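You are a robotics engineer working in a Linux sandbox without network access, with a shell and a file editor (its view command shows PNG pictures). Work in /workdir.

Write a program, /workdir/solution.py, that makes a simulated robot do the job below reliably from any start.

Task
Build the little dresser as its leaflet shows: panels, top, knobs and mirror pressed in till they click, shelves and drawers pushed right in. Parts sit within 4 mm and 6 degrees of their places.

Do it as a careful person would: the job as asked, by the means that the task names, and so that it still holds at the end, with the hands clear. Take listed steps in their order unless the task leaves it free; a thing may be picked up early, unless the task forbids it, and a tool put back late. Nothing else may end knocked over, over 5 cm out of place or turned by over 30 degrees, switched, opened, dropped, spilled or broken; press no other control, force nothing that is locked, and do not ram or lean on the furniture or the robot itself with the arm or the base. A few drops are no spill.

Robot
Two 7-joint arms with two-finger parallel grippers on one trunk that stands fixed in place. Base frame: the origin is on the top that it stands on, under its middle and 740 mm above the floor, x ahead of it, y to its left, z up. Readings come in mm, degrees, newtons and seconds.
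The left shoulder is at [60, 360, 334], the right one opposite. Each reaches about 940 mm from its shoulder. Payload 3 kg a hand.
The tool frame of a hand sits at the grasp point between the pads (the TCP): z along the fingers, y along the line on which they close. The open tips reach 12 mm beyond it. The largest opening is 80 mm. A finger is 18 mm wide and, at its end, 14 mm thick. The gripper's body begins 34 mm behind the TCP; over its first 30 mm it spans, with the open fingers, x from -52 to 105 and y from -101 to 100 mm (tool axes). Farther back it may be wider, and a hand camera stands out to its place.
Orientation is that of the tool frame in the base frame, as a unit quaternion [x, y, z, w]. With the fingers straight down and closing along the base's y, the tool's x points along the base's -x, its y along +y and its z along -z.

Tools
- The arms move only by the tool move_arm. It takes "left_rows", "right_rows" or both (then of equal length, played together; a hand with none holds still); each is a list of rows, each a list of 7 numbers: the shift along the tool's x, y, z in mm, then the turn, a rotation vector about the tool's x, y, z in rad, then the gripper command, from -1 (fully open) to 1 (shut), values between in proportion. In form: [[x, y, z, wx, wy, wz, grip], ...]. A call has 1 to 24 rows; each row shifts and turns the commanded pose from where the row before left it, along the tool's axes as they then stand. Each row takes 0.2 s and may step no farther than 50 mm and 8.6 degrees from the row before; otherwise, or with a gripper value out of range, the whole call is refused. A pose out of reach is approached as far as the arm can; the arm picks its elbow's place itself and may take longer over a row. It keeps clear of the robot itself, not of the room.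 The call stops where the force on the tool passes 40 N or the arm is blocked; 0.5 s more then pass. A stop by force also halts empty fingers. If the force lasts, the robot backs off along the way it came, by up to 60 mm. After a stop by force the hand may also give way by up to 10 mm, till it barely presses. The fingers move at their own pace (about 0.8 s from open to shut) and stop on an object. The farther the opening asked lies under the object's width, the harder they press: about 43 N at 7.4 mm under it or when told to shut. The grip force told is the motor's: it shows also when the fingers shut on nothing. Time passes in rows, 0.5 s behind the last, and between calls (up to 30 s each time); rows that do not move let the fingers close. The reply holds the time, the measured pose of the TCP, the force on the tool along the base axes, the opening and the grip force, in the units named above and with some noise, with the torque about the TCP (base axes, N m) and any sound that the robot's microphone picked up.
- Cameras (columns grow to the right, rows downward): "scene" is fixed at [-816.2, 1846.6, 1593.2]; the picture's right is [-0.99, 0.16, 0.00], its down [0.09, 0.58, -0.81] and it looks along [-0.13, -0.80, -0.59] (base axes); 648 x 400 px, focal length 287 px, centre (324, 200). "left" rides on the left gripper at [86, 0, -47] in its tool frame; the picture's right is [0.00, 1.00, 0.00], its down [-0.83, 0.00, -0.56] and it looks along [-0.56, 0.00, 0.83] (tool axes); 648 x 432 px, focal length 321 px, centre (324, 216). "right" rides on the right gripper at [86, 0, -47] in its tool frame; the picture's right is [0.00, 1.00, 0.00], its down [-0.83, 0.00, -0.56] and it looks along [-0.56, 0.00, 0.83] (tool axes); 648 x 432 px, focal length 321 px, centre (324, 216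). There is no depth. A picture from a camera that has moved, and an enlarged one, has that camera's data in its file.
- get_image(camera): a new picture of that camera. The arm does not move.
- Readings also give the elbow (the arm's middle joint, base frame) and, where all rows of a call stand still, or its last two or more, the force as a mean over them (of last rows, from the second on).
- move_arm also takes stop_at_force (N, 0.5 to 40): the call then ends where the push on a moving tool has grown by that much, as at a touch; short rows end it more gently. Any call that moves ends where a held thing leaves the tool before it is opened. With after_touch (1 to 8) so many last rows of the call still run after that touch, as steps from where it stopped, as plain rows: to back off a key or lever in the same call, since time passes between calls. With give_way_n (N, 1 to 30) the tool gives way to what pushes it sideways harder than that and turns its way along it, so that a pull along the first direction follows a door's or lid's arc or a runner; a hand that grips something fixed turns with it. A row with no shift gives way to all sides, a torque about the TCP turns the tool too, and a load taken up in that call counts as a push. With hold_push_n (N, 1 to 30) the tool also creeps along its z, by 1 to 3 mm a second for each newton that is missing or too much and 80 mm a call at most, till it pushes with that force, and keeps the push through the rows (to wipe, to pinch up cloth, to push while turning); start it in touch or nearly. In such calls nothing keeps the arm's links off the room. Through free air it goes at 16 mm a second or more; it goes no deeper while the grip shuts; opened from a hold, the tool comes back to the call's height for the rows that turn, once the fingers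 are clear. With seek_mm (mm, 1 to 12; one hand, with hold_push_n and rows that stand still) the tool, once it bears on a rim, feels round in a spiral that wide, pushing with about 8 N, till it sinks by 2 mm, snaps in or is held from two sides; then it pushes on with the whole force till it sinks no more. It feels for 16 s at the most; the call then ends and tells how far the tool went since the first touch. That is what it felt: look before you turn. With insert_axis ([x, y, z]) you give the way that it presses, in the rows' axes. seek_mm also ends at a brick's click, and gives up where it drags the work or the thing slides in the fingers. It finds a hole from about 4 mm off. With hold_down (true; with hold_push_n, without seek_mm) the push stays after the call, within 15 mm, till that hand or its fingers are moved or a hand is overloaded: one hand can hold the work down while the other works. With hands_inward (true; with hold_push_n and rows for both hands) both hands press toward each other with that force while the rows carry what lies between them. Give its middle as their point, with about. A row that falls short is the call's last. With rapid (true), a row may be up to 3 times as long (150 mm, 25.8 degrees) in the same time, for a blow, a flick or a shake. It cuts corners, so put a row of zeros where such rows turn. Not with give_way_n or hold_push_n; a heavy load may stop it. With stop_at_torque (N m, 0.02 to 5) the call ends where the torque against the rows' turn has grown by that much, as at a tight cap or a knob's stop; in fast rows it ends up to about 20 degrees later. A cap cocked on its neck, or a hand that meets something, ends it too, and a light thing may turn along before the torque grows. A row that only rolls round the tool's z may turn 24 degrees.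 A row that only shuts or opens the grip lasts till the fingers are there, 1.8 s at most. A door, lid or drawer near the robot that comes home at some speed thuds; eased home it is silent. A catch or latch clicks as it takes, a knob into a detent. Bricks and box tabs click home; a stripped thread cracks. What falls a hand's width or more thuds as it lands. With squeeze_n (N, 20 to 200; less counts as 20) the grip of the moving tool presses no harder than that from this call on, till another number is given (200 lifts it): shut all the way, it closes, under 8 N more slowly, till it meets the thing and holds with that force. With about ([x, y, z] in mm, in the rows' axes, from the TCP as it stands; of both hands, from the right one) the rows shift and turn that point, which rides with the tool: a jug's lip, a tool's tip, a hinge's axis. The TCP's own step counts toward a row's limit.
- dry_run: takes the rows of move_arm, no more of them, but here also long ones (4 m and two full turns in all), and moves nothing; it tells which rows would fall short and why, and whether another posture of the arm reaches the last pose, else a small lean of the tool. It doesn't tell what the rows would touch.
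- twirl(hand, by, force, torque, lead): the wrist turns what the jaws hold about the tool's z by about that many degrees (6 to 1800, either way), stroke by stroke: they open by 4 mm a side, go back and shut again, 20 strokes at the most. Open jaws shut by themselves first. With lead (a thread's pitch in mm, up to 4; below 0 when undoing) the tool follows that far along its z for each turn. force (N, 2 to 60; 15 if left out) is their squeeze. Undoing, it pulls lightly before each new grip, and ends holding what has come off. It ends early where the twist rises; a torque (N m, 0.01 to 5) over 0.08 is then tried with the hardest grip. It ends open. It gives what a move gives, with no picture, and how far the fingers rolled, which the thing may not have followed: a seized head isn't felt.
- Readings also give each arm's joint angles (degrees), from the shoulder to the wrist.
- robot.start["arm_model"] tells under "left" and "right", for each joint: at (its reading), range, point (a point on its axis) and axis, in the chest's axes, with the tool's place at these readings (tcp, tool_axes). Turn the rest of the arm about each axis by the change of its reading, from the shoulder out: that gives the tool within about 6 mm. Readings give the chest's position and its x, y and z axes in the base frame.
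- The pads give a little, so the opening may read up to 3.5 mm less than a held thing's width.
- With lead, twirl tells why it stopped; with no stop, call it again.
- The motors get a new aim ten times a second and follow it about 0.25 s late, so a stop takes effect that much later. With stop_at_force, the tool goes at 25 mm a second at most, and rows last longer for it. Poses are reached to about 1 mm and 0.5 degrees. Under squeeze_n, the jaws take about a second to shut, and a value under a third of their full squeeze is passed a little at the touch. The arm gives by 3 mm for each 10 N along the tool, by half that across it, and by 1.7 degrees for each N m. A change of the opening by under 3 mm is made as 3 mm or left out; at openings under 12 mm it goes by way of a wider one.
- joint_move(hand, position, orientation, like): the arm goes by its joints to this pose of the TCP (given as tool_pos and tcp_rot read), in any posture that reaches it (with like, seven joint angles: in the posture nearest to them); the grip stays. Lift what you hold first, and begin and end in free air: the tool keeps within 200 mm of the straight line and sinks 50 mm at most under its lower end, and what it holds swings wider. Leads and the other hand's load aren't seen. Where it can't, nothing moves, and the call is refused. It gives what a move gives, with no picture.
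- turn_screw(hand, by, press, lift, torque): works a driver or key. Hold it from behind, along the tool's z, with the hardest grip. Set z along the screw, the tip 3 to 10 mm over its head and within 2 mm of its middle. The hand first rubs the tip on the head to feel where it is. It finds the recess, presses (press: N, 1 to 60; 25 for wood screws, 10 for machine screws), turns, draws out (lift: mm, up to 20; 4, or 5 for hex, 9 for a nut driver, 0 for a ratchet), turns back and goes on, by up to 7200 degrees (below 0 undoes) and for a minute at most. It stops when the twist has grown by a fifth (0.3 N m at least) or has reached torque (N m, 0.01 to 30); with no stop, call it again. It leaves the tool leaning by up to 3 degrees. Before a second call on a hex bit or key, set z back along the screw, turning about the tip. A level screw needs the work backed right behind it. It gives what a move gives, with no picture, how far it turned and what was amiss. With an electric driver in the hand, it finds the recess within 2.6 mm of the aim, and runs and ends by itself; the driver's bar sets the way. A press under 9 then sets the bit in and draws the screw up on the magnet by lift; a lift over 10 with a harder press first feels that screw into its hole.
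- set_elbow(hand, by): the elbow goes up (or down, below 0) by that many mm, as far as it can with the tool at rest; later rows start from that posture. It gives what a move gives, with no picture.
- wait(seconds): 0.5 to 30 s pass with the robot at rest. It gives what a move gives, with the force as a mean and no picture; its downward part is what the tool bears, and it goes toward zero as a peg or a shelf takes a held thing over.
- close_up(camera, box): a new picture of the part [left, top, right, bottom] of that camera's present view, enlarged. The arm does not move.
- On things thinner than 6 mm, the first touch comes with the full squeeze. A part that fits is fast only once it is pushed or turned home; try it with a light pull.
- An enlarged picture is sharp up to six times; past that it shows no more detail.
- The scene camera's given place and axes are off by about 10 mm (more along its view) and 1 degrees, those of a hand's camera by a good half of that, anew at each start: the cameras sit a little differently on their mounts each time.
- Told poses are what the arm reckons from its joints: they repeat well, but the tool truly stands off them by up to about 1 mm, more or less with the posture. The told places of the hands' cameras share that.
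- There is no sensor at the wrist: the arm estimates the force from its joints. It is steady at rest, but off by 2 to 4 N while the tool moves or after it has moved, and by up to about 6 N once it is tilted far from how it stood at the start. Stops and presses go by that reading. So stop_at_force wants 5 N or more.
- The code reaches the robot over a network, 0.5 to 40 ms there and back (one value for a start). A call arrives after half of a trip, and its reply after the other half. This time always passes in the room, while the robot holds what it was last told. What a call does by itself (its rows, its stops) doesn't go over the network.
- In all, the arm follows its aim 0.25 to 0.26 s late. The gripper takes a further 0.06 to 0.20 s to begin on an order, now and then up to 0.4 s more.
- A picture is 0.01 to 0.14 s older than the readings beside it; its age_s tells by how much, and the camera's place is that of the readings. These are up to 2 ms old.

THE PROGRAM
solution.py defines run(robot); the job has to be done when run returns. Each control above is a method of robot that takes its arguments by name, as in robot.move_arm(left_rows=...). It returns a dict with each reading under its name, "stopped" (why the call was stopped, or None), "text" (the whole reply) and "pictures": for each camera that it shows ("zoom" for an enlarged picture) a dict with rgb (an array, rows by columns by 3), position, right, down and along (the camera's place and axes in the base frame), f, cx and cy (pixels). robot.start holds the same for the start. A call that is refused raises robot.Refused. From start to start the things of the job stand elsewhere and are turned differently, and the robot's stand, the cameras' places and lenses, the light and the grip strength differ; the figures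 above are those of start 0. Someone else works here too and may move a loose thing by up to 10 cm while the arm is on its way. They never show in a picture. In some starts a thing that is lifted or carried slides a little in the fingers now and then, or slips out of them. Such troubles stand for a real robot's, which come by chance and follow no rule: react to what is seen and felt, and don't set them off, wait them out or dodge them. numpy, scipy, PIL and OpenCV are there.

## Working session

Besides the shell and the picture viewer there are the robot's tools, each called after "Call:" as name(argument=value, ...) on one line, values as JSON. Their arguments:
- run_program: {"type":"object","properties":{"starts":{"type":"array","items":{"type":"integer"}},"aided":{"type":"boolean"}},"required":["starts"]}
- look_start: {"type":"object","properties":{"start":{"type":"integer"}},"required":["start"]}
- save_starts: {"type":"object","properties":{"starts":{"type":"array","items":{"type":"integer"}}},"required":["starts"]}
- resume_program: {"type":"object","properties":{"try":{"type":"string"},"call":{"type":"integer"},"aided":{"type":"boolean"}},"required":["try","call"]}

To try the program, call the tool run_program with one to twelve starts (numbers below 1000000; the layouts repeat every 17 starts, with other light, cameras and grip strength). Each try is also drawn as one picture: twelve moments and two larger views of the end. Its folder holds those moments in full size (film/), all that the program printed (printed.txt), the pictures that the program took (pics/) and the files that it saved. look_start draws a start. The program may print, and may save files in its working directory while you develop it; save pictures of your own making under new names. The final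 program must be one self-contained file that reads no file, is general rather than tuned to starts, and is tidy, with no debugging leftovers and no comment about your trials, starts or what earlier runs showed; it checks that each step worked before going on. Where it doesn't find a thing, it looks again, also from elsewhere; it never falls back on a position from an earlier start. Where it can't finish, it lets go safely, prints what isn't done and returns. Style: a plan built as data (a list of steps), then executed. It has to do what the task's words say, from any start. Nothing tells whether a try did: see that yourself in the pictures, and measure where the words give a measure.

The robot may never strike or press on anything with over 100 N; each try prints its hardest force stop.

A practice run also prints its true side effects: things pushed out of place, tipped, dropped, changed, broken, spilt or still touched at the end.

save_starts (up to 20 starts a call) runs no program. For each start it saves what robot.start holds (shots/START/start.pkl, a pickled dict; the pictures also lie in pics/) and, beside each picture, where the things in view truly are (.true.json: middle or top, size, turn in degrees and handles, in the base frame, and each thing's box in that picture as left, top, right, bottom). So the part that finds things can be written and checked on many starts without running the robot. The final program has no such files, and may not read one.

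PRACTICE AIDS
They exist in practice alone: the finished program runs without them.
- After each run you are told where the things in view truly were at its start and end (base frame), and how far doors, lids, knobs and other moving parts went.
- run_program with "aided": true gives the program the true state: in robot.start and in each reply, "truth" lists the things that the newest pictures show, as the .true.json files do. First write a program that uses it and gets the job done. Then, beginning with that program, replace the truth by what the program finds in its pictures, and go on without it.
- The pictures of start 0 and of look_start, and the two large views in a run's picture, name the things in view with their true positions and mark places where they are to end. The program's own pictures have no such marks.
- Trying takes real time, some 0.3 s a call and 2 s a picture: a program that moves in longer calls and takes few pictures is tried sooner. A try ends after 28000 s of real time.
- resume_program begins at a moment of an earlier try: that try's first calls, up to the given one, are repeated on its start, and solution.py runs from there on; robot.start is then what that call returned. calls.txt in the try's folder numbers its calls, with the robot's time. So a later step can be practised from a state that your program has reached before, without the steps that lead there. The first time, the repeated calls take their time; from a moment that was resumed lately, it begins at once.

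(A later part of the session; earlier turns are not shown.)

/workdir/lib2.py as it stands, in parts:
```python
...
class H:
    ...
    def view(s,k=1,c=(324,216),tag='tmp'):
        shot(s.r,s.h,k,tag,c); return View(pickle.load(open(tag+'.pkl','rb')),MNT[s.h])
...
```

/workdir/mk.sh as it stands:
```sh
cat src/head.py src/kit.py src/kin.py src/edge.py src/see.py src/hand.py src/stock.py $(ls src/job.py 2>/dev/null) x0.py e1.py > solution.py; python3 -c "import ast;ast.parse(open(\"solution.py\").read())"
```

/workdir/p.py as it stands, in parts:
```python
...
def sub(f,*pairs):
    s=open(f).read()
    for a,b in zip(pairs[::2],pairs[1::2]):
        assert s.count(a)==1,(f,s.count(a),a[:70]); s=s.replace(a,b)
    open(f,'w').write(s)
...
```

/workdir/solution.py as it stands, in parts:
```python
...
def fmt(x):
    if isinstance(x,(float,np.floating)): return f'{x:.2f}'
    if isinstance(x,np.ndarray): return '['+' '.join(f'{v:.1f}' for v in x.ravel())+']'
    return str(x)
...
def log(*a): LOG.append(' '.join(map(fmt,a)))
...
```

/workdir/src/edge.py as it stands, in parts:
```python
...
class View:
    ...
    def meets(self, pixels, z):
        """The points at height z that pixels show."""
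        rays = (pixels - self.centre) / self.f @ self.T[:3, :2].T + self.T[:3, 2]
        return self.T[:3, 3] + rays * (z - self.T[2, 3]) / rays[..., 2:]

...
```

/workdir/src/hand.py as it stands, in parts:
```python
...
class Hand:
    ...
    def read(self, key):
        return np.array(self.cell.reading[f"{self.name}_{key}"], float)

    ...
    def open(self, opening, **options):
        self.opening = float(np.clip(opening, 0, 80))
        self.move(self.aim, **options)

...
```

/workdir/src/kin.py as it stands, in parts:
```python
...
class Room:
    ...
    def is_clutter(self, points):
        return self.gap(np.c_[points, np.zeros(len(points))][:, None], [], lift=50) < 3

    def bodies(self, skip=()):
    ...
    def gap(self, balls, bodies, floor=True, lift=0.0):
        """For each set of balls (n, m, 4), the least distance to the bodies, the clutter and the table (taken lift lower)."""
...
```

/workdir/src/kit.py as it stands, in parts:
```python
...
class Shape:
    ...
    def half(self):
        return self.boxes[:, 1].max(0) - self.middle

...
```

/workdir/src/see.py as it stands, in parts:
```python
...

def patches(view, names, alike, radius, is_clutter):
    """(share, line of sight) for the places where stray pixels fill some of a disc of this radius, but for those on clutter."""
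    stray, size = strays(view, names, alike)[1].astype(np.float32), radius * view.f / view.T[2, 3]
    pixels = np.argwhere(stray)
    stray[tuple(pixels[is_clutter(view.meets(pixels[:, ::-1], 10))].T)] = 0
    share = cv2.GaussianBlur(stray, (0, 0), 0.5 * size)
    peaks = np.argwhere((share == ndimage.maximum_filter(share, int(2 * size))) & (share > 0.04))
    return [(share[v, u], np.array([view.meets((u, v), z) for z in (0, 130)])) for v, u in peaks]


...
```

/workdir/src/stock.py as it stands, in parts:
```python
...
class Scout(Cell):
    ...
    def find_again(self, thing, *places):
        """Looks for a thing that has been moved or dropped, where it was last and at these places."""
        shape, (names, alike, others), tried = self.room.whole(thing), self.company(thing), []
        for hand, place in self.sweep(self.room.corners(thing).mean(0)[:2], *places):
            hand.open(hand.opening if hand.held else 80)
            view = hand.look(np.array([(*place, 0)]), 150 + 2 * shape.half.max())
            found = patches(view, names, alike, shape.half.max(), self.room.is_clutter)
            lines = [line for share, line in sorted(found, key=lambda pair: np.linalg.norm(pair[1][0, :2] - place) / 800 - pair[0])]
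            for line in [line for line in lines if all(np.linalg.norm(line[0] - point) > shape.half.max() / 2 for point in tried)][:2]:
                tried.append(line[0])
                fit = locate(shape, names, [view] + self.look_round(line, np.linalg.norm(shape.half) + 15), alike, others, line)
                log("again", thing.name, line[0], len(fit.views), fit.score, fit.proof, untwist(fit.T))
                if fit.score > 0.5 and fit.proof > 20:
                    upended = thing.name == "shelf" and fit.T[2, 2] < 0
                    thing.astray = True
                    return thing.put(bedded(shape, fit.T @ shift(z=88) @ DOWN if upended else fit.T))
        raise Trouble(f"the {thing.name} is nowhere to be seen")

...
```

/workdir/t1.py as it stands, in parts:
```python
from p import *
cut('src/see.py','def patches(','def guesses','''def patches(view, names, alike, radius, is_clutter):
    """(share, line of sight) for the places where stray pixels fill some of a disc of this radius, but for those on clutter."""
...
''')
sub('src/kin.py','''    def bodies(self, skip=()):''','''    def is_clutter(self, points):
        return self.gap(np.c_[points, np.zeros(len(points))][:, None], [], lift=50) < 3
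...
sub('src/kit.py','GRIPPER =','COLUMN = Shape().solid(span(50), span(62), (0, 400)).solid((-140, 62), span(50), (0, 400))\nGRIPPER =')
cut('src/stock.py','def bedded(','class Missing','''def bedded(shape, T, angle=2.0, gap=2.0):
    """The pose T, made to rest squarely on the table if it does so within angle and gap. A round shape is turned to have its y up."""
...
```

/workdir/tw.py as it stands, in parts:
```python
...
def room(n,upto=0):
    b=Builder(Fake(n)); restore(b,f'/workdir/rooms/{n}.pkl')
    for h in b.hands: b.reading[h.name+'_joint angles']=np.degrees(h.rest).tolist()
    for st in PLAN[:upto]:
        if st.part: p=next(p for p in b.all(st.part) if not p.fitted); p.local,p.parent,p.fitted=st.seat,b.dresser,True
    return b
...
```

```bash
cd /workdir && sed -n 371,730p src/job.py; cat src/main.py
```

```text
        if not abs(hand.width - grip.width) < 5.5 or hand.width < 1.2:
            self.let_go(hand, grip.opening)
            raise Trouble(f"the {part.name} is not between the fingers")
        off = untwist(inv(T @ grip.T) @ hand.T) * (1, 0, 1, 0, 1, 0)
        part.local, part.parent, self.grips[hand] = inv(grip.T @ twist(off)), hand, grip
        self.origin = T[:2, 3]
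        self.failures.pop()

    def check_hold(self, hand):
        part = hand.held
        if hand.width < max(1.2, self.grips[hand].width - 8):
            log("LOST", part.name, hand.width, self.sounds[-2:])
            part.put(part.T)
            raise Missing(part, self.origin, (self.origin + part.T[:2, 3]) / 2)

    def regard(self, hand, view=None):
        """Corrects how the part lies in the fingers. Tells whether that is much as before.

        The mirror shows nothing of that edge-on; a knob that cannot be made out is no longer fit to be seated from this grip."""
        self.check_hold(hand)
        part, before, grip = hand.held, hand.held.local, self.grips[hand]
        if part.name == "mirror" and grip.width < 10 or part.name == "knob" and grip.short is None:
            return True
        shape, others = self.room.whole(part), self.around(part)

        def fits(view, tries):
            return [Fit(shape, hand.T @ turn("y", a) @ before, [view], (slide, 0.3, slide * (slide > 2 or not shape.round), 0.4, swing, 0.4),
                        others, inv(before) @ turn("y", -61)) for a, slide, swing in tries]
        view = view or hand.look(self.room.corners(part), 20)
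        fit = max(fits(view, [(0, 1.5, 1.5), (0, 6, 4)]), key=lambda fit: fit.weight - (0.08 if shape.round else 0.02) * (fit.spread[0] > 2))
        if fit.score < 0.58 and not shape.round:
            fit = max([fit, *fits(hand.look(), [(a, 7, 4) for a in range(-80, 81, 10)])], key=lambda other: other.weight + 0.08 * (other is fit))
        log("in hand", part.name, fit.score, untwist(inv(hand.T) @ fit.T @ inv(before)))
        if shape.round and fit.score < 0.52:
            self.grips[hand] = grip._replace(short=None)
            return False
        if fit.score > 0.45:
            part.put(fit.T, hand)
        return np.abs(untwist(part.local @ inv(before))).max() < 6

    def verify_hold(self, hand, view=None):
        if not self.regard(hand, view):
            raise Trouble(f"the {hand.held.name} has slid in the fingers")

    def let_go(self, hand, opening):
        hand.aim = hand.T
        hand.open(opening)
        hand.glide(hand.aim @ shift(z=-25), step=10)
        hand.glide(hand.aim @ shift(z=-45))

    def set_down(self, hand, part, spot):
        hand.glide(shift(z=30) @ spot.T @ inv(part.local), stop_at_force=12)
        self.verify_hold(hand)
        hand.settle(shift(z=12) @ spot.T @ inv(part.local), part.local)
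        hand.move(shift(z=-12.5) @ hand.aim, step=3, stop_at_force=10)
        self.check_hold(hand)
        log("set down", untwist(inv(spot.T) @ part.T))
        if part.T[2, 3] - spot.T[2, 3] > (12 if spot.tumbles or part.name == "knob" else 3):
            raise Trouble(f"the {part.name} does not come down on the table")
        part.put(shift(*(part.T - spot.T)[:2, 3]) @ spot.T)
        self.let_go(hand, 45 if spot.tumbles else self.grips[hand].opening)
        if spot.tumbles:
            raise Missing(part)
        view = hand.look(self.room.corners(part), 20)
        if part.name == "knob":
            fit = self.knob_at(self.room.corners(part).mean(0), view, self.around(part))
            log("knob now", fit.score, untwist(inv(part.T) @ fit.T))
            if fit.score < 0.55:
                raise Missing(part)
            part.put(fit.T)
        self.measure(part, [view])

    # -- fitting

    def press(self, hand, most, deepest):
        """Down in small steps till it clicks, bears with most newtons, or the TCP is at deepest."""
        heard = len(self.sounds)
        while hand.read("ft_force")[2] - min(self.tare, 2) < most and hand.T[2, 3] > deepest and hand.T[2, 3] - hand.aim[2, 3] < 16:
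            if not hand.move(shift(z=-1.5) @ hand.aim) or self.clicked(heard):
                break
            log("  press", hand.T[2, 3] - deepest, hand.read("ft_force")[2] - self.tare)
        hand.move(hand.T)

    def clicked(self, since):
        return any("snap" in sound for sound in self.sounds[since:])

    def look_from_aside(self, hand, part, spot):
        """Has the other hand see how a held part stands to its seat. Tells whether it could."""
        seat, other = self.lead(part, spot, 0), hand.other
        points = np.vstack([self.room.corners(part), self.room.corners(self.dresser)])
        facing = np.degrees(np.arctan2(seat[1, 1], seat[0, 1]))
        bearings = sorted(facing + np.array([25, -25, 155, 205, 55, -55, 125, 235]), key=lambda a: turn("z", a)[:3, 0] @ hand.T[:3, 2])
        with hand.keeping_still():
            if other.held or not other.watch((part.T + seat)[:3, 3] / 2 + (0, 0, 20), bearings, (35, 55), hand.q):
                return False
            view = other.look(points)
            other.park()
        self.measure(self.dresser, [view])
        pivot, before = inv(part.local), part.T
        fits = [Fit(part.shape, part.T, [view], (slide, 1, slide, 0.4, swing, 0.4), self.around(part), pivot) for slide, swing in ((1.5, 1), (5, 5), (5, 15))]
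        fit = max(fits, key=lambda fit: fit.proof)
        log("aside", fit.score, untwist(inv(before) @ fit.T))
        if fit.score > 0.5:
            part.put(fit.T, hand)
        if np.abs(untwist(inv(before) @ part.T)[3:]).max() > 8:
            raise Trouble(f"the {part.name} has swung in the fingers")
        return fit.score > 0.5

    def line_up(self, hand, part, spot, views, aside):
        """Brings a part right over its seat by sight: with the views so far and one more, or by the other hand's camera."""
        kind, tool = KINDS[part.name], lambda height: self.lead(part, spot, height) @ inv(part.local)
        hand.glide(tool(kind.entry + 22))
        if not (aside and self.look_from_aside(hand, part, spot)):
            near = hand.look(np.vstack([self.room.corners(part), apply(self.lead(part, spot, 0), part.shape.boxes.reshape(-1, 3))]), 25)
            self.verify_hold(hand, near)
            if hand.T[2, 2] < -0.45:
                self.measure(self.dresser, views + [near], 1.5)
        hand.glide(tool(kind.entry + 14), step=10)
        hand.move(tool(max(kind.entry + 3.1, 12.1 * (part.name == "side"))), step=4, stop_at_force=10)
        hand.glide(tool(kind.entry + 2.5), step=3)
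        hand.settle(tool(kind.entry + 2.5), part.local @ shift(z=-min(kind.entry, 12) * (part.name != "shelf") - 77 * (part.name == "drawer")))

    def feel_in(self, hand, part, spot, seek):
        """Lowers a part into its seat, and presses it home or as far as the fingers can go. Tells whether it went."""
        kind, short, heard = KINDS[part.name], self.grips[hand].short, len(self.sounds)
        height = lambda: (part.T - self.lead(part, spot, 0))[2, 3]
        descend = lambda to, step, force: hand.move(shift(z=to - height()) @ hand.aim, step=step, stop_at_force=force)
        self.tare = hand.read("ft_force")[2]
        free = descend(max(kind.entry - 6, short), 2, 8)
        log("entered", free, height(), hand.read("ft_force"))
        if height() > kind.entry - 3 and seek and not self.clicked(heard):
            hand.move(hand.aim, hand.aim, hold_push_n=10, seek_mm=4, insert_axis=(-hand.aim[2, :3]).tolist())
            hand.aim = hand.T
            log("seek", height(), self.reading["stopped"])
        if height() < kind.entry - 3:
            for force in (8, 16):
                if height() > short + 4 and descend(short + 3, 5, force):
                    break
            if short:
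                descend(short, 2, 10)
            elif height() < 5 and not self.clicked(heard):
                self.press(hand, 31 if kind.clicks else 9, hand.T[2, 3] - height() - 6)
        self.check_hold(hand)
        log("in", height(), self.sounds[heard:])
        part.fitted = self.clicked(heard) if kind.clicks else not short and height() < 4
        if part.fitted or short and height() < min(short + 4, kind.entry - 3):
            part.put(self.lead(part, spot, 0 if part.fitted else max(height(), 0)), self.dresser)
        return part.parent is self.dresser

    def insert(self, hand, part, spot):
        """Puts a held part into its seat and lets go."""
        sees, views = hand.T[2, 2] < -0.45, []
        if sees:
            views.append(hand.look(self.room.corners(self.dresser)))
            self.measure(self.dresser, views)
        self.verify_hold(hand)
        for attempt in range(4):
            self.line_up(hand, part, spot, [] if attempt else views, not sees or attempt >= (1 if part.name == "mirror" else 2))
            if self.feel_in(hand, part, spot, attempt or part.name == "knob"):
                return self.let_go(hand, self.grips[hand].opening)
            hand.glide(shift(z=(self.lead(part, spot, KINDS[part.name].entry + 10) - part.T)[2, 3]) @ hand.T, step=5)
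        self.grips[hand] = self.grips[hand]._replace(short=None) if part.name == "knob" else self.grips[hand]
        raise Trouble(f"the {part.name} does not go in")

    def push_home(self, part, seat):
        """Presses a part that is in its seat with the closed fingertips."""
        kind, option, dresser = KINDS[part.name], self.push_option(part), self.dresser
        hand, way = option.hand, self.pick_way(part, option.grip, lambda T: [])
        hand.open(0)
        hand.enter(way, option.postures)
        view = hand.look(self.room.corners(dresser))
        self.measure(dresser, [view])
        proud = (part.T - dresser.T @ seat)[2, 3]
        starts = [shift(z=height - proud) @ part.T for height in np.arange(proud, 0, -10)]
        if not self.adjust(part, view, (1, 1, 1 if kind.clicks else 5, 0.5, 0.5, 0.5), starts) or not self.is_seated(part, seat):
            part.put(part.T)
            raise Missing(part)
        home = shift(z=(dresser.T @ seat - part.T)[2, 3]) @ part.T
        tool = home @ option.grip.T @ shift(z=2)
        hand.glide(shift(z=20) @ part.T @ option.grip.T)
        self.tare, heard = hand.read("ft_force")[2], len(self.sounds)
        hand.move(tool, step=3, stop_at_force=8)
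        if not self.clicked(heard) and (hand.T - tool)[2, 3] < 6:
            self.press(hand, 31 if kind.clicks else 7, tool[2, 3] - 5)
        elif not kind.clicks:
            hand.move(tool, step=3, stop_at_force=12)
        above = (hand.T - tool)[2, 3]
        log("pushed", above, self.sounds[heard:])
        part.fitted = self.clicked(heard) or abs(above) < (0.8 if kind.clicks else 2)
        hand.glide(way[0])
        if not part.fitted:
            raise Trouble(f"the {part.name} is not home")
        part.put(home, dresser)
        self.adjust(part, hand.look(self.room.corners(part)), (1, 1, 0, 0.3, 0.3, 0.5))

    def carry(self, option, part):
        hand, self.latest = option.hand, part
        log("carry", part.name, hand.name, option.cost, untwist(option.grip.T), option.spot.seat is None and untwist(option.spot.T))
        if hand.held is not part:
            lift = self.lift(part)
            self.grasp(option, part, lift)
            hand.glide(*lift(hand.aim))
            self.check_hold(hand)
        way = self.place_way(part, option.grip._replace(T=inv(part.local)), option.spot)
        hand.enter(way, hand.postures(way, self.room.riders(hand)))
        self.check_hold(hand)
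        if option.spot.seat is None:
            self.set_down(hand, part, option.spot)
        else:
            self.insert(hand, part, option.spot)

    # -- the steps

    def fit(self, name, seat):
        """Gets a loose part of this kind into its seat; if need be by way of places on the table, or after moving the dresser."""
        for _ in range(7):
            if any(part.fitted and apart(part.local, seat) < 8 for part in self.all(name)):
                return
            parts = [part for part in self.loose(name) if part.parent in self.hands]
            seated = [part for part in self.loose(name) if not parts and self.is_seated(part, seat)]
            if seated:
                seated[0].put(seated[0].T, self.dresser)
                self.push_home(seated[0], seat)
                continue
            parts = parts or sorted(self.loose(name), key=lambda part: (part is not self.latest, self.hardship(part)))
            moves = itertools.chain(((self.next_move(part, seat), part) for part in parts), self.clearings(parts[0], seat),
                                    ((self.unloading(part), part) for part in parts if not self.room.tall and (part.astray or part.parent in self.hands)))
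            option, part = next((move for move in moves if move[0]), (None, None))
            if not option:
                break
            if part.name == "knob block":
                self.homes.setdefault(part, part.T)
            self.carry(option, part)
        raise Cramped(f"no grip gets the {name} to its place")

    def hardship(self, part):
        """How hard a part is to take."""
        return min((pick.cost for pick in itertools.islice(self.picks(part, self.grips_of(part)), 2)), default=np.inf)

    def make_room(self):
        if self.dresser.parent or not self.workable():
            option = self.transfer(self.dresser, self.sites(), 2)
            if not option:
                raise Cramped("there is no room to lay the dresser down")
            self.carry(option, self.dresser)

    def tidy(self):
        """Puts back what was moved out of the way."""
        for thing in list(self.homes):
            option = self.transfer(thing, [Spot(self.homes[thing])])
            if option:
                self.carry(option, thing)
            del self.homes[thing]

    def tip(self, end):
        """Tips the dresser to an angle, also from half way."""
        dresser = self.dresser
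        start = np.degrees(np.arctan2(-dresser.T[2, 1], dresser.T[2, 2]))
        if not dresser.parent:
            if abs(start - end) < 10:
                return
            option = self.tip_option(start, end)
            if not option:
                raise Cramped("no hand can tip the dresser")
            self.grasp(option, dresser, tipping(start, end))
        hand = dresser.parent
        hand.glide(*[T @ inv(dresser.local) for T in tipping(start, end)(dresser.T)], step=8, angle=5, stop_at_force=22)
        self.check_hold(hand)
        dresser.put(level(dresser.T @ inv(tipped(end))) @ tipped(end))
        log("tipped", hand.read("ft_force"))
        self.let_go(hand, self.grips[hand].opening)
        self.measure(dresser, [self.overlook(self.room.corners(dresser).mean(0)[:2], 480).look(self.room.corners(dresser), 30)])

    def stand_clear(self):
        for hand in self.hands:
            if not hand.park():
                raise Unreachable(f"the {hand.name} arm does not get clear")

    # -- when something goes wrong

    def back_off(self):
        """Takes the hands away from whatever they are close to."""
        for hand in self.hands:
            hand.aim = hand.T
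            if hand.held:
                self.regard(hand)
            if hand.held is not self.dresser and hand.fits([hand.T] * 2, hand.opening, load=self.room.riders(hand), margin=25) < 0:
                hand.move(shift(z=70) @ hand.T if hand.held else hand.T @ shift(z=-70), step=15, stop_at_force=20)

    def attempt(self, step):
        """Does a step, and after a setback finds out how things stand and tries again. Tells whether it is done."""
        self.room.assume(True)
        lost = None
        for hand in self.hands:
            hand.barred.clear()
        for trial in range(12):
            try:
                if trial:
                    self.back_off()
                if lost:
                    self.find_again(lost.thing, *lost.places)
                    lost = None
                step.action(self)
                return True
            except (Trouble, self.robot.Refused) as trouble:
                print(f"{step.words}: {trouble}")
                log("TROUBLE", trouble)
                lost = trouble if isinstance(trouble, Missing) else lost
                if isinstance(trouble, Cramped):
                    if not self.room.tall:
                        break
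                    self.room.assume(False)
        return False

    def give_up(self):
        """Lowers whatever the hands hold till it rests, lets go and stands clear."""
        for hand in self.hands:
            part, hand.aim = hand.held, hand.T
            if part:
                with suppress(Trouble, self.robot.Refused):
                    option = self.unloading(part)
                    if option:
                        hand.enter(self.place_way(part, option.grip, option.spot))
                hand.move(shift(z=-self.room.corners(part)[:, 2].min() - 2) @ hand.aim, step=10, stop_at_force=8)
                part.put(part.T)
                with suppress(Trouble):
                    self.let_go(hand, self.grips[hand].opening)
        with suppress(Trouble, self.robot.Refused):
            self.back_off()
        with suppress(Trouble, self.robot.Refused):
            self.stand_clear()


Step = namedtuple("Step", "words action part seat", defaults=(None, None))
FLOORS = (18, 60.7, 102.7)


def fitting(words, part, seat):
    return Step(words, lambda builder: builder.fit(part, seat), part, seat)


PLAN = [Step("find the kit", Builder.survey),
        fitting("press the back panel in", "back", shift(0, 44, 18)),
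        *[fitting(f"press the {which} side in", "side", shift(x, -3, 18) @ turn("z", 90)) for which, x in (("left", -59), ("right", 59))],
        fitting("press the top on", "top", shift(z=140)),
        Step("stand the dresser where there is room", Builder.make_room),
        Step("lay it on its back", lambda builder: builder.tip(90)),
        *[fitting(f"slide shelf {k + 1} in", "shelf", shift(0, 41, z) @ turn("x", 90)) for k, z in enumerate((58.9, 100.9))],
        *[fitting(f"push drawer {k + 1} in", "drawer", shift(0, -52, z + 0.5) @ turn("x", 90)) for k, z in enumerate(FLOORS)],
        *[fitting(f"press knob {k + 1} in", "knob", shift(0, -52, z + 18.8) @ turn("x", 90)) for k, z in enumerate(FLOORS)],
        Step("put back what was in the way", Builder.tidy),
        Step("stand the dresser up", lambda builder: builder.tip(0)),
        fitting("press the mirror in", "mirror", shift(0, 24, 168)),
        Step("stand clear", Builder.stand_clear)]


def run(robot):
    builder = Builder(robot)
    for k, step in enumerate(PLAN):
        if not builder.attempt(step):
            builder.give_up()
            print("Not done:", "; ".join(step.words for step in PLAN[k:]))
            return
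    print("The dresser is built.")
```

```bash
cd /workdir && cat x0.py e1.py p.py rs.sh st.sh sm.sh t3.py off.py
```

```text
# ---- experiment helpers
import pickle,time
np.set_printoptions(precision=2,suppress=True,linewidth=200)
def st(h,tag=''):
    l=h.cell.reading
    extra=[x for x in l['text'].split('\n') if not any(x.startswith(p) for p in('left','right','chest','head','clock','stops so'))]
    print(tag,l['clock'],h.T[:3,3],'F',h.read('ft_force'),'M',h.read('moment'),'w',h.width,[e[:60] for e in extra])
def keep(v,tag): pickle.dump({k:x for k,x in v.__dict__.items() if k not in('tone','blinds')}|{'blinds':[(s.boxes,T) for s,T in v.blinds]},open(tag+'.pkl','wb')); return v
CAMERA=pose((86,0,-47),np.array([[0,1,0],[-0.8265,0,-0.563],[-0.563,0,0.8265]]).T)
def watch(h,target,dist,az,el):
    a,e=np.radians([az,el]); al=np.array([np.cos(a)*np.cos(e),np.sin(a)*np.cos(e),-np.sin(e)]); rt=np.array([np.sin(a),-np.cos(a),0])
    o=[]
    for roll in (0,90,180,270):
        T=pose(np.array(target)-dist*al,np.array([rt,np.cross(al,rt),al]).T)@turn('z',roll)@inv(CAMERA); T[:3,:3]=Rot.from_matrix(T[:3,:3]).as_matrix()
        if h.fits([T,T],h.opening,margin=20)>0: o+=[(c+(roll>0),q,T) for c,q in h.postures([T],beside=h.other.q)[:1]]
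    if not o: print('cannot watch'); return False
    c,q,T=min(o,key=lambda x:x[0]); h.enter([T],[(c,q)],beside=1); return True
_call=Cell.call
DROP={}; COUNT={}; DRNG=[np.random.default_rng(0)]
def inject(s,control,kw):
    for h in s.hands:
        p=h.held
        if not p: COUNT.pop(h,None); continue
        if not DROP.get(p.name) or not (h.name+'_rows' in kw or kw.get('hand')==h.name): continue
        COUNT[h]=COUNT.get(h,DRNG[0].integers(1,5))-1
        if COUNT[h]>0: continue
        DROP[p.name]-=1; key=h.name+'_rows'
        if key in kw and len(kw[key])>2: _call(s,control,**{**kw,key:kw[key][:DRNG[0].integers(2,len(kw[key])+1)]})
        g=1-min(80,h.width+14)/40; log('INJECT',p.name,untwist(p.T))
        _call(s,'move_arm',**{key:[[0]*6+[g]]*5}); r=_call(s,'move_arm',**{key:[[0]*6+[1]]*5}); s.reading=r=dict(r,stopped='injected'); return r
def _c(s,control,**kw):
    try:
        r=inject(s,control,kw)
        if r: return r
        r=_call(s,control,**kw)
        if r['stopped']: log('  STOP',r['clock'],r['stopped'][:130].replace('the readings are from after the stop',''),kw.get('stop_at_force'),*[x for h in s.hands if h.name+'_rows' in kw for x in (np.degrees(h.q),untwist(h.T),h.read('ft_force'))])
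        odd=[x for x in r['text'].split('\n') if not any(x.startswith(p) for p in('left','right','chest','head','clock','stop','heard: snap'))]
        if odd and control!='joint_move': log('  TEXT',r['clock'],[x[:150] for x in odd])
        return r
    except s.robot.Refused as e:
        log('  REFUSED',control,str(e)[:60],{k:np.round(v,2).tolist() if k!='hand' else v for k,v in kw.items() if 'rows' not in k},[np.round(np.degrees(h.q)).tolist() for h in s.hands]); raise
Cell.call=_c
def fmt(x):
    if isinstance(x,(float,np.floating)): return f'{x:.2f}'
    if isinstance(x,np.ndarray): return '['+' '.join(f'{v:.1f}' for v in x.ravel())+']'
    return str(x)
LOG=[]
def log(*a): LOG.append(' '.join(map(fmt,a)))
NPIC=[0]; _look=Hand.look
def _l(s,*a,**k):
    v=_look(s,*a,**k); NPIC[0]+=1; v.model=[(t.name,t.T) for t in s.room.things[2:]]; keep(v,f'v{NPIC[0]:03d}'); log('  pic',NPIC[0]); return v
Hand.look=_l
def dump(b,f):
    ts=b.room.things; ix=lambda p:None if p is None else p.name if isinstance(p,Hand) else ts.index(p)
    pickle.dump(dict(things=[(t.name,t.local,ix(t.parent),t.fitted) for t in ts],remote=b.room.remote,hands=[(h.mount,h.tint,h.camera,h.opening,h.aim) for h in b.hands],clock=b.reading['clock'],reading={k:v for k,v in b.reading.items() if k not in('pictures','truth')}),open(f,'wb'))
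def restore(b,f):
    d=pickle.load(open(f,'rb')); b.room.remote=d['remote'] if 'remote' in d else 150.*(d['clutter'][...,0]<=0); b.room.assume(True)
    for n,T,p,fi in d['things'][2:]: b.add(n,T).fitted=fi
    for t,(n,T,p,fi) in zip(b.room.things,d['things']): t.parent=None if p is None else b.room.things[p] if isinstance(p,int) else b.hands[p=='right']
    b.dresser=b.all('plinth')[0]
    for h,x in zip(b.hands,d['hands']): h.mount,h.tint,h.camera,h.opening,h.aim=x
    return d
import os,json,traceback,signal
def _alarm(*a): raise RuntimeError('too slow')
def run(robot):
    cfg=json.load(open('/workdir/cfg.json')); b=Builder(robot); first=0; k=-1
    DROP.update(cfg.get('drop',{})); DRNG[0]=np.random.default_rng(int(abs(robot.start['left_tool_pos'][0])*10)+cfg.get('seed',0))
    if robot.start['clock']>1: first=cfg['step']; restore(b,cfg['state'])
    try:
        for k,step in list(enumerate(PLAN))[first:cfg.get('last',99)+1]:
            try: signal.signal(signal.SIGALRM,_alarm); signal.alarm(900)
            except ValueError: pass
            t=time.process_time(); log('==',k,step.words); ok=b.attempt(step); dump(b,f'state{k+1}.pkl'); log('done',k,ok,'clock',b.reading['clock'],'cpu',time.process_time()-t); flush()
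            if not ok: print('FAILED',k); b.give_up(); break
        if os.path.exists('/workdir/exp.py'): exec(open('/workdir/exp.py').read(),globals()|{'b':b})
    except Trouble as e: log('TROUBLE',e); print('TROUBLE',k,e)
    except Exception: print(traceback.format_exc()[-900:])
    try: signal.alarm(0)
    except ValueError: pass
    flush()
def flush(): open('log.txt','w').write('\n'.join(LOG))
import sys
def sub(f,*pairs):
    s=open(f).read()
    for a,b in zip(pairs[::2],pairs[1::2]):
        assert s.count(a)==1,(f,s.count(a),a[:70]); s=s.replace(a,b)
    open(f,'w').write(s)
def cut(f,a,b,new):
    s=open(f).read(); assert s.count(a)==1,(f,s.count(a),a[:70]); i=s.index(a); j=s.index(b,i) if b else len(s); open(f,'w').write(s[:i]+new+s[j:])
# sh rs.sh RUN STEP LAST -> writes cfg.json, prints call number
d=$(ls -d /workdir/runs/$1*/ | head -1)
python3 - "$d" $2 $3 <<'P'
import sys,json,pickle
d,k,last=sys.argv[1],int(sys.argv[2]),int(sys.argv[3])
st=pickle.load(open(d+f'state{k}.pkl','rb')); json.dump(dict(step=k,last=last,state=d+f'state{k}.pkl'),open('/workdir/cfg.json','w'))
L=[l.split() for l in open(d+'calls.txt') if l.strip() and l.split()[0].isdigit()]
print(d.split('/')[-2],st['clock'],[l for l in L if abs(float(l[1])-st['clock'])<0.06])
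P
sh mk.sh
# sh st.sh RUN STEP [width] -> log of one step
sh lg.sh $1 | sed -n "/^== $2 /,/^done $2 /p" | sed 's/stopped in row \([0-9]*\) (\([lr]\)[a-z]* hand): the force on the tool changed.*row.s lin[e]*/row\1\2/; s/; the commanded pose is now the measured one//' | cut -c1-${3:-170}
# sh sm.sh RUN -> short summary of each try
for d in runs/$1*/; do echo "$(basename $d): $(awk '/^done/{k=$2;ok=$3;c=$5} END{print "step",k,ok,c}' $d/log.txt)"; awk '/^  pic/{p=$2} /^==/{s=$2} /^TROUBLE|^LOST|pop|thud|crack|^seek/{l=substr($0,1,110); if(l!=last) print "   ",s,"#"p,l; last=l}' $d/log.txt | head -${2:-14}; done
exec(open('off.py').read())
import sys
for run,n in (('040_start1',1),('040_start2',2)):
  for k,c in enumerate(pickle.load(open(f'runs/{run}/cases.pkl','rb'))):
    b=from_state(run,101+k,n); part=b.room.things[c['index']]; v=getv(run,f"v{c['pics'][0]:03d}")
    for t,(m,T) in zip(b.room.things[2:],v.model): t.put(T)
    names,alike,others=b.company(part); shape=part.shape; place=apply(c['was'],shape.middle)[:2]
    found=sorted(patches(v,names,alike,shape.half.max(),b.room.is_clutter),key=lambda p:np.linalg.norm(p[1][0,:2]-place)/800-p[0])
    s=' '.join(f'{a:.2f}{fmt(l[0,:2])}' for a,l in found[:3]); t=time.time()
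    a,e=c['pics']; vs=[v]+[getv(run,f'v{i:03d}') for i in (range(e-2,e+1) if c['ok'] else range(a+1,a+4))]
    f=locate(shape,names,vs,alike,others,found[0][1]); cen=apply(bedded(shape,f.T),shape.middle)
    key={'back':'back panel','side':'side panel','drawer':'little drawer','knob':'drawer knob'}.get(part.name,part.name)
    near=min([x for x in c['truth'] if key in x['name']],key=lambda x:np.linalg.norm(np.array(x['centre'])-cen))
    print(part.name,s,'|',f'{f.score:.2f} {f.proof:.0f}',fmt(cen),fmt(near['centre']-cen),f'{time.time()-t:.0f}s')
import pickle,time
exec(''.join(open(f'/workdir/src/{n}.py').read() for n in('head','kit','kin','edge','see','hand','stock','job'))+open('/workdir/x0.py').read()+open('/workdir/dbg.py').read())
class Fake:
    class Refused(Exception): pass
    def __init__(s,n): s.start=pickle.load(open(f'/workdir/shots/{n}/start.pkl','rb'))
exec(open('/workdir/tw.py').read())
```

```bash
cd /workdir && rm -f exp.py && echo '{"last":99}' > cfg.json && cat > final.sh <<'E'
# builds the final program from src/, without the log lines
cat src/head.py src/kit.py src/kin.py src/edge.py src/see.py src/hand.py src/stock.py src/job.py src/main.py | grep -v '^ *log(' > solution.py
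python3 -c "import ast;ast.parse(open('solution.py').read())"; grep -n 'log(' solution.py | grep -v np.log; wc -l solution.py
E
python3 -m pyflakes --version 2>&1 | tail -1; python3 - <<'E'
from p import *
sub('src/stock.py','''            found = patches(view, names, alike, shape.half.max(), self.room.is_clutter)
            lines = [line for share, line in sorted(found, key=lambda pair: np.linalg.norm(pair[1][0, :2] - place) / 800 - pair[0])]
''','''            lines = patches(view, names, alike, shape.half.max(), self.room.is_clutter, place)
''')
sub('src/see.py','''def patches(view, names, alike, radius, is_clutter):
    """(share, line of sight) for the places where stray pixels fill some of a disc of this radius, but for those on clutter."""''',
'''def patches(view, names, alike, radius, is_clutter, place):
    """Lines of sight to where stray pixels off the clutter fill some of a disc of this radius; first those near a place."""''',
'''    return [(share[v, u], np.array([view.meets((u, v), z) for z in (0, 130)])) for v, u in peaks]
''','''    peaks = sorted(peaks, key=lambda k: np.linalg.norm(view.meets(k[::-1], 0)[:2] - place) / 700 - min(share[tuple(k)], 0.25))
    return [np.array([view.meets(k[::-1], z) for z in (0, 130)]) for k in peaks]
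''')
sub('src/kin.py','''        return self.gap(np.c_[points, np.zeros(len(points))][:, None], [], lift=50) < 3
''','''        """Which points lie on clutter, or off the part of the table that is charted."""
        off = ((points < self.CORNER) | (points > self.CORNER + self.CELL * np.array(self.CELLS))).any(1)
        return off | (self.gap(np.c_[points, np.zeros(len(points))][:, None], [], lift=50) < 3)
''')
sub('src/job.py','''        free = descend(max(kind.entry - 6, short), 2, 8)
        log("entered", free, height()''','''        descend(max(kind.entry - 6, short), 2, 8)
        log("entered", height()''')
sub('t3.py','''found=sorted(patches(v,names,alike,shape.half.max(),b.room.is_clutter),key=lambda p:np.linalg.norm(p[1][0,:2]-place)/800-p[0])
    s=' '.join(f'{a:.2f}{fmt(l[0,:2])}' for a,l in found[:3]); t=time.time()''','''found=patches(v,names,alike,shape.half.max(),b.room.is_clutter,place)
    s=' '.join(f'{fmt(l[0,:2])}' for l in found[:3]); t=time.time()''','found[0][1]','found[0]')
E
timeout 500 python3 t3.py
```

```text
python3.13: No module named pyflakes
side [348.9 574.2] | 0.77 273 [366.7 593.3 38.5] [0.3 -1.3 0.5] 8s
drawer [417.3 -212.1] [176.8 -291.9] [429.9 -451.9] | 0.57 47 [420.3 -154.9 21.0] [-0.3 5.9 -2.0] 8s
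drawer [304.2 89.5] [431.4 322.6] [254.2 638.7] | 0.66 112 [314.5 102.9 44.4] [-0.5 -0.9 0.6] 6s
mirror [328.3 -111.2] [339.4 64.9] [12.5 1.7] | 0.71 125 [325.0 -105.1 3.0] [-1.0 -1.9 -0.0] 5s
back [316.6 559.1] [258.0 992.1] [71.5 1027.8] | 0.77 116 [356.8 577.7 57.4] [1.2 0.3 0.6] 4s
knob [296.1 -321.8] [289.1 -81.2] | 0.73 104 [300.3 -315.9 8.0] [-0.3 -0.1 -0.0] 5s
side [547.0 316.2] | 0.76 241 [539.1 315.7 78.7] [-0.1 0.3 1.3] 7s
knob [378.6 -245.6] | 0.79 81 [376.5 -242.7 19.9] [0.5 -0.3 0.1] 5s
mirror [396.3 315.5] [138.7 525.8] [264.8 594.5] | 0.57 55 [407.8 311.2 22.4] [-16.8 -1.2 1.6] 7s
side [484.2 365.5] [192.4 804.7] | 0.77 224 [484.7 365.1 78.3] [0.3 0.9 1.7] 9s
back [319.1 422.0] [254.6 940.3] [69.2 986.6] | 0.81 168 [318.2 424.2 13.4] [1.8 0.8 -1.4] 5s
knob [310.2 -91.9] | 0.71 91 [310.1 -88.3 10.7] [-0.1 -0.7 0.3] 5s
drawer [436.8 -414.3] [233.6 -141.0] [434.2 -229.9] | 0.44 -2 [430.2 -397.2 48.2] [-193.2 151.2 -29.2] 5s
drawer [236.6 -260.4] [256.5 -75.4] [38.5 -281.5] | 0.66 79 [236.9 -248.4 18.5] [0.1 0.4 0.5] 9s
side [452.0 61.4] | 0.66 155 [453.6 62.1 6.7] [1.4 -0.1 0.3] 14s
```

```bash
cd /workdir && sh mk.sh
```

```text
(no output)
```

Call:
run_program(starts=[31,32,33,34,35,36,37,38])

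```text
start 31: the program ran to its end; ended at 1227 s after 1094 calls; force stops 0; side effects: none; picture: runs/041_start31/film.png
truly, at the start (base frame, mm): dresser plinth middle [397.0, 52.0, 9.0], turned 29.0 degrees; slide-in shelf middle [413.0, 264.0, 49.0], turned 0.0 degrees; slide-in shelf middle [413.0, 223.0, 49.0], turned 0.0 degrees; little drawer middle [214.0, -21.0, 19.0], turned -168.0 degrees; little drawer middle [436.0, -129.0, 19.0], turned -169.0 degrees; little drawer middle [262.0, -183.0, 19.0], turned 176.0 degrees; back panel middle [412.0, 387.0, 80.0], turned 0.0 degrees; side panel middle [412.0, 346.0, 80.0], turned -90.0 degrees; side panel middle [412.0, 305.0, 80.0], turned -90.0 degrees; dresser top middle [128.0, 184.0, 14.0], turned -25.0 degrees; drawer knob middle [373.0, -259.0, 8.0], turned -149.0 degrees; drawer knob middle [487.0, -214.0, 8.0], turned 93.0 degrees; drawer knob middle [521.0, -315.0, 8.0], turned -98.0 degrees; round mirror middle [413.0, 182.0, 57.0], turned 0.0 degrees; panel block middle [412.0, 285.0, 10.0], turned -90.0 degrees; dresser leaflet middle [640.0, -5.0, 133.0], turned -89.0 degrees
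truly, at the end (base frame, mm): dresser plinth middle [422.0, 19.0, 9.0], turned -120.0 degrees; little drawer middle [415.0, 24.0, 121.0], turned -120.0 degrees; little drawer middle [415.0, 23.0, 79.0], turned -120.0 degrees; little drawer middle [415.0, 24.0, 37.0], turned -120.0 degrees; back panel middle [460.0, -3.0, 79.0], turned -120.0 degrees; side panel middle [390.0, -30.0, 79.0], turned 60.0 degrees; dresser top middle [422.0, 19.0, 154.0], turned -120.0 degrees; drawer knob middle [373.0, 47.0, 79.0], turned 60.0 degrees; drawer knob middle [374.0, 48.0, 121.0], turned -120.0 degrees; round mirror middle [442.0, 7.0, 206.0], turned -120.0 degrees
press the mirror in: no grip gets the mirror to its place

start 32: the program ran to its end; ended at 1289 s after 1120 calls; force stops 0; side effects: none; picture: runs/041_start32/film.png
truly, at the start (base frame, mm): dresser plinth middle [283.0, 78.0, 9.0], turned -69.0 degrees; slide-in shelf middle [555.0, 281.0, 49.0], turned 16.0 degrees; slide-in shelf middle [566.0, 241.0, 49.0], turned 16.0 degrees; little drawer middle [190.0, -70.0, 19.0], turned -176.0 degrees; little drawer middle [383.0, -80.0, 19.0], turned -171.0 degrees; little drawer middle [240.0, -213.0, 19.0], turned -173.0 degrees; back panel middle [522.0, 399.0, 80.0], turned 16.0 degrees; side panel middle [533.0, 360.0, 80.0], turned -74.0 degrees; side panel middle [544.0, 320.0, 80.0], turned -74.0 degrees; dresser top middle [336.0, 258.0, 14.0], turned 11.0 degrees; drawer knob middle [457.0, -286.0, 8.0], turned 29.0 degrees; round mirror middle [577.0, 202.0, 57.0], turned 16.0 degrees; dresser leaflet middle [624.0, -64.0, 133.0], turned -89.0 degrees; panel block middle [549.0, 300.0, 10.0], turned -74.0 degrees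; knob block middle [420.0, -227.0, 9.0], turned -94.0 degrees; dish divider middle [265.0, 495.0, 35.0], turned -180.0 degrees
truly, at the end (base frame, mm): dresser plinth middle [357.0, 122.0, 9.0], turned 89.0 degrees; back panel middle [313.0, 123.0, 79.0], turned 89.0 degrees; side panel middle [359.0, 63.0, 79.0], turned -91.0 degrees; dresser top middle [357.0, 122.0, 154.0], turned 89.0 degrees; round mirror middle [333.0, 122.0, 206.0], turned 89.0 degrees
push drawer 2 in: the left hand did not get where it should
push drawer 2 in: the drawer is not where it was
push drawer 3 in: the right hand did not get where it should
push drawer 3 in: the drawer is not where it was
press knob 1 in: the knob has slid in the fingers

start 33: the program ran to its end; ended at 1554 s after 1253 calls; force stops 9, the hardest at 40 N; side effects: none; picture: runs/041_start33/film.png
truly, at the start (base frame, mm): dresser plinth middle [398.0, 364.0, 9.0], turned 48.0 degrees; slide-in shelf middle [520.0, 578.0, 49.0], turned 9.0 degrees; slide-in shelf middle [527.0, 538.0, 49.0], turned 9.0 degrees; little drawer middle [196.0, 232.0, 19.0], turned -145.0 degrees; little drawer middle [354.0, 188.0, 19.0], turned 177.0 degrees; back panel middle [500.0, 700.0, 80.0], turned 9.0 degrees; side panel middle [507.0, 659.0, 80.0], turned -81.0 degrees; side panel middle [514.0, 619.0, 80.0], turned -81.0 degrees; dresser top middle [219.0, 574.0, 14.0], turned -9.0 degrees; drawer knob middle [481.0, 5.0, 8.0], turned -87.0 degrees; round mirror middle [534.0, 497.0, 57.0], turned 9.0 degrees; dresser leaflet middle [627.0, 229.0, 133.0], turned -87.0 degrees; knob block middle [420.0, 60.0, 9.0], turned -90.0 degrees; white corner tray middle [469.0, -140.0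, 15.0], turned -90.0 degrees; panel block middle [517.0, 599.0, 10.0], turned -81.0 degrees; pink corner tray middle [292.0, -140.0, 15.0], turned -90.0 degrees
truly, at the end (base frame, mm): dresser plinth middle [228.0, 676.0, 9.0], turned -120.0 degrees; little drawer middle [222.0, 680.0, 79.0], turned -120.0 degrees; little drawer middle [221.0, 680.0, 121.0], turned -120.0 degrees; little drawer middle [221.0, 679.0, 37.0], turned -120.0 degrees; side panel middle [196.0, 627.0, 79.0], turned 60.0 degrees; side panel middle [255.0, 729.0, 79.0], turned 60.0 degrees; dresser top middle [228.0, 676.0, 154.0], turned -120.0 degrees; round mirror middle [249.0, 664.0, 206.0], turned 60.0 degrees
lay it on its back: the left hand did not get where it should
lay it on its back: the plinth is not where it was
push drawer 2 in: the left arm was stopped on its way
push drawer 2 in: the drawer is not where it was
push drawer 2 in: the left hand did not get where it should
push drawer 2 in: the left hand did not get where it should
push drawer 2 in: the left hand did not get where it should
push drawer 2 in: the left hand did not get where it should
push drawer 2 in: the left hand did not get where it should
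push drawer 2 in: the left hand did not get where it should
push drawer 2 in: the left hand did not get where it should
push drawer 2 in: the left hand did not get where it should
push drawer 2 in: the left hand did not get where it should
push drawer 3 in: the plinth is not where it was

start 34: the program ran to its end; ended at 1017 s after 857 calls; force stops 1, the hardest at 40 N; side effects: none; picture: runs/041_start34/film.png
truly, at the start (base frame, mm): dresser plinth middle [429.0, 23.0, 9.0], turned 161.0 degrees; slide-in shelf middle [532.0, 281.0, 49.0], turned 1.0 degrees; slide-in shelf middle [533.0, 240.0, 49.0], turned 1.0 degrees; little drawer middle [262.0, -89.0, 19.0], turned 180.0 degrees; little drawer middle [414.0, -116.0, 19.0], turned -180.0 degrees; little drawer middle [226.0, -234.0, 19.0], turned -146.0 degrees; back panel middle [531.0, 404.0, 80.0], turned 1.0 degrees; side panel middle [531.0, 363.0, 80.0], turned -89.0 degrees; side panel middle [532.0, 322.0, 80.0], turned -89.0 degrees; dresser top middle [257.0, 295.0, 14.0], turned 28.0 degrees; round mirror middle [534.0, 199.0, 57.0], turned 1.0 degrees; dresser leaflet middle [646.0, -58.0, 133.0], turned -90.0 degrees; knob block middle [425.0, -219.0, 9.0], turned -72.0 degrees; panel block middle [532.0, 302.0, 10.0], turned -89.0 degrees; white corner tray middle [469.0, -440.0, 15.0], turned -90.0 degrees; dish divider middle [265.0, 495.0, 35.0], turned -180.0 degrees
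truly, at the end (base frame, mm): dresser plinth middle [404.0, 120.0, 54.0], turned 90.0 degrees; slide-in shelf middle [355.0, 119.0, 57.0], turned 90.0 degrees; little drawer middle [332.0, 120.0, 62.0], turned 89.0 degrees; little drawer middle [376.0, 120.0, 62.0], turned 90.0 degrees; little drawer middle [289.0, 119.0, 68.0], turned 90.0 degrees; side panel middle [335.0, 61.0, 57.0], turned -90.0 degrees; side panel middle [335.0, 179.0, 57.0], turned 90.0 degrees; dresser top middle [259.0, 119.0, 54.0], turned 90.0 degrees; round mirror middle [533.0, 199.0, 57.0], turned 1.0 degrees
push drawer 2 in: the right hand did not get where it should
push drawer 2 in: the right arm was stopped on its way
push drawer 2 in: the drawer is not where it was
push drawer 2 in: the plinth is not where it was
push drawer 3 in: the drawer is not between the fingers
push drawer 3 in: the drawer is not where it was
push drawer 3 in: the drawer is not home
push drawer 3 in: the drawer is not home
push drawer 3 in: the drawer is not home
push drawer 3 in: the drawer is not home
push drawer 3 in: the drawer is not home
push drawer 3 in: the drawer is not home
push drawer 3 in: the drawer is not home
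push drawer 3 in: the drawer is not home
push drawer 3 in: the drawer is not home
push drawer 3 in: the drawer is not home
FAILED 11

start 35: the program ran to its end; ended at 987 s after 899 calls; force stops 0; side effects: none; picture: runs/041_start35/film.png
truly, at the start (base frame, mm): dresser plinth middle [408.0, 27.0, 9.0], turned -28.0 degrees; slide-in shelf middle [530.0, 276.0, 49.0], turned -13.0 degrees; slide-in shelf middle [520.0, 236.0, 49.0], turned -13.0 degrees; little drawer middle [226.0, -44.0, 19.0], turned 151.0 degrees; little drawer middle [420.0, -149.0, 19.0], turned 171.0 degrees; little drawer middle [216.0, -211.0, 19.0], turned 163.0 degrees; back panel middle [558.0, 395.0, 80.0], turned -13.0 degrees; side panel middle [549.0, 356.0, 80.0], turned -103.0 degrees; side panel middle [539.0, 316.0, 80.0], turned -103.0 degrees; dresser top middle [362.0, 309.0, 14.0], turned 87.0 degrees; drawer knob middle [523.0, -260.0, 8.0], turned 110.0 degrees; round mirror middle [511.0, 196.0, 57.0], turned -13.0 degrees; dresser leaflet middle [644.0, -65.0, 133.0], turned -90.0 degrees; panel block middle [535.0, 296.0, 10.0], turned -103.0 degrees; knob block middle [427.0, -241.0, 9.0], turned -89.0 degrees; dish divider middle [265.0, 495.0, 35.0], turned -180.0 degrees
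truly, at the end (base frame, mm): dresser plinth middle [434.0, 20.0, 9.0], turned 75.0 degrees; back panel middle [392.0, 32.0, 79.0], turned 75.0 degrees; side panel middle [422.0, -37.0, 79.0], turned -105.0 degrees; side panel middle [452.0, 77.0, 79.0], turned -105.0 degrees; dresser top middle [434.0, 20.0, 154.0], turned 75.0 degrees; round mirror middle [411.0, 27.0, 206.0], turned -105.0 degrees

start 36: the program ran to its end; ended at 1203 s after 1068 calls; force stops 0; side effects: none; picture: runs/041_start36/film.png
truly, at the start (base frame, mm): dresser plinth middle [301.0, 79.0, 9.0], turned 1.0 degrees; slide-in shelf middle [512.0, 288.0, 49.0], turned 19.0 degrees; slide-in shelf middle [526.0, 249.0, 49.0], turned 19.0 degrees; little drawer middle [268.0, -94.0, 19.0], turned 154.0 degrees; little drawer middle [430.0, -75.0, 19.0], turned 177.0 degrees; little drawer middle [237.0, -247.0, 19.0], turned 170.0 degrees; back panel middle [472.0, 404.0, 80.0], turned 19.0 degrees; side panel middle [485.0, 365.0, 80.0], turned -71.0 degrees; side panel middle [499.0, 327.0, 80.0], turned -71.0 degrees; dresser top middle [302.0, 274.0, 14.0], turned 79.0 degrees; round mirror middle [539.0, 211.0, 57.0], turned 19.0 degrees; dresser leaflet middle [620.0, -88.0, 133.0], turned -91.0 degrees; panel block middle [505.0, 307.0, 10.0], turned -71.0 degrees; dish divider middle [265.0, 495.0, 35.0], turned -180.0 degrees; knob block middle [422.0, -205.0, 9.0], turned -83.0 degrees; dish divider middle [265.0, 535.0, 35.0], turned -180.0 degrees
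truly, at the end (base frame, mm): dresser plinth middle [360.0, 98.0, 9.0], turned 90.0 degrees; back panel middle [316.0, 98.0, 79.0], turned -90.0 degrees; side panel middle [363.0, 39.0, 79.0], turned -90.0 degrees; dresser top middle [360.0, 98.0, 154.0], turned 90.0 degrees; round mirror middle [336.0, 98.0, 206.0], turned -90.0 degrees
push drawer 1 in: the left arm does not get there
press knob 3 in: no grip gets the knob to its place

start 37: the program ran to its end; ended at 1239 s after 1112 calls; force stops 0; side effects: none; picture: runs/041_start37/film.png
truly, at the start (base frame, mm): dresser plinth middle [233.0, 89.0, 9.0], turned -98.0 degrees; slide-in shelf middle [446.0, 232.0, 49.0], turned -4.0 degrees; slide-in shelf middle [443.0, 191.0, 49.0], turned -4.0 degrees; little drawer middle [200.0, -77.0, 19.0], turned -175.0 degrees; little drawer middle [442.0, -46.0, 19.0], turned 166.0 degrees; little drawer middle [210.0, -226.0, 19.0], turned -152.0 degrees; back panel middle [455.0, 355.0, 80.0], turned -4.0 degrees; side panel middle [452.0, 314.0, 80.0], turned -94.0 degrees; side panel middle [449.0, 273.0, 80.0], turned -94.0 degrees; dresser top middle [278.0, 278.0, 14.0], turned -78.0 degrees; round mirror middle [440.0, 150.0, 57.0], turned -4.0 degrees; dresser leaflet middle [641.0, -52.0, 133.0], turned -89.0 degrees; panel block middle [447.0, 252.0, 10.0], turned -94.0 degrees; knob block middle [430.0, -230.0, 9.0], turned -90.0 degrees; dish divider middle [265.0, 495.0, 35.0], turned -180.0 degrees; dish divider middle [265.0, 535.0, 35.0], turned -180.0 degrees
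truly, at the end (base frame, mm): dresser plinth middle [332.0, 62.0, 9.0], turned 75.0 degrees; slide-in shelf middle [334.0, 62.0, 100.0], turned 76.0 degrees; slide-in shelf middle [334.0, 62.0, 58.0], turned 76.0 degrees; little drawer middle [339.0, 61.0, 121.0], turned 75.0 degrees; little drawer middle [340.0, 61.0, 79.0], turned 75.0 degrees; little drawer middle [339.0, 61.0, 37.0], turned 75.0 degrees; back panel middle [289.0, 74.0, 79.0], turned 76.0 degrees; side panel middle [350.0, 119.0, 79.0], turned 76.0 degrees; side panel middle [320.0, 5.0, 79.0], turned -105.0 degrees; dresser top middle [332.0, 62.0, 154.0], turned 76.0 degrees; drawer knob middle [385.0, 49.0, 37.0], turned -105.0 degrees; drawer knob middle [385.0, 48.0, 121.0], turned -105.0 degrees; drawer knob middle [386.0, 49.0, 79.0], turned 75.0 degrees; round mirror middle [308.0, 68.0, 206.0], turned -104.0 degrees
push drawer 3 in: the drawer is not where it was
press knob 3 in: the knob is not where it was

start 38: the program ran to its end; ended at 1062 s after 960 calls; force stops 0; side effects: none; picture: runs/041_start38/film.png
truly, at the start (base frame, mm): dresser plinth middle [341.0, 461.0, 9.0], turned 151.0 degrees; slide-in shelf middle [498.0, 671.0, 49.0], turned -8.0 degrees; slide-in shelf middle [492.0, 630.0, 49.0], turned -8.0 degrees; little drawer middle [236.0, 303.0, 19.0], turned 180.0 degrees; little drawer middle [445.0, 301.0, 19.0], turned 179.0 degrees; little drawer middle [284.0, 149.0, 19.0], turned -179.0 degrees; back panel middle [514.0, 793.0, 80.0], turned -8.0 degrees; side panel middle [509.0, 752.0, 80.0], turned -98.0 degrees; side panel middle [503.0, 712.0, 80.0], turned -98.0 degrees; dresser top middle [183.0, 661.0, 14.0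], turned -104.0 degrees; drawer knob middle [451.0, 125.0, 8.0], turned -118.0 degrees; drawer knob middle [512.0, 85.0, 8.0], turned 35.0 degrees; round mirror middle [487.0, 590.0, 57.0], turned -8.0 degrees; white corner tray middle [469.0, -40.0, 15.0], turned -90.0 degrees; knob block middle [434.0, 176.0, 9.0], turned -90.0 degrees; bearing ball middle [10.0, 870.0, 16.0], turned 90.0 degrees
truly, at the end (base frame, mm): dresser plinth middle [315.0, 722.0, 9.0], turned 75.0 degrees; little drawer middle [322.0, 721.0, 37.0], turned 75.0 degrees; back panel middle [273.0, 733.0, 79.0], turned -105.0 degrees; side panel middle [333.0, 779.0, 79.0], turned -105.0 degrees; side panel middle [303.0, 665.0, 79.0], turned -105.0 degrees; dresser top middle [315.0, 722.0, 154.0], turned 75.0 degrees; round mirror middle [292.0, 728.0, 206.0], turned 75.0 degrees
```

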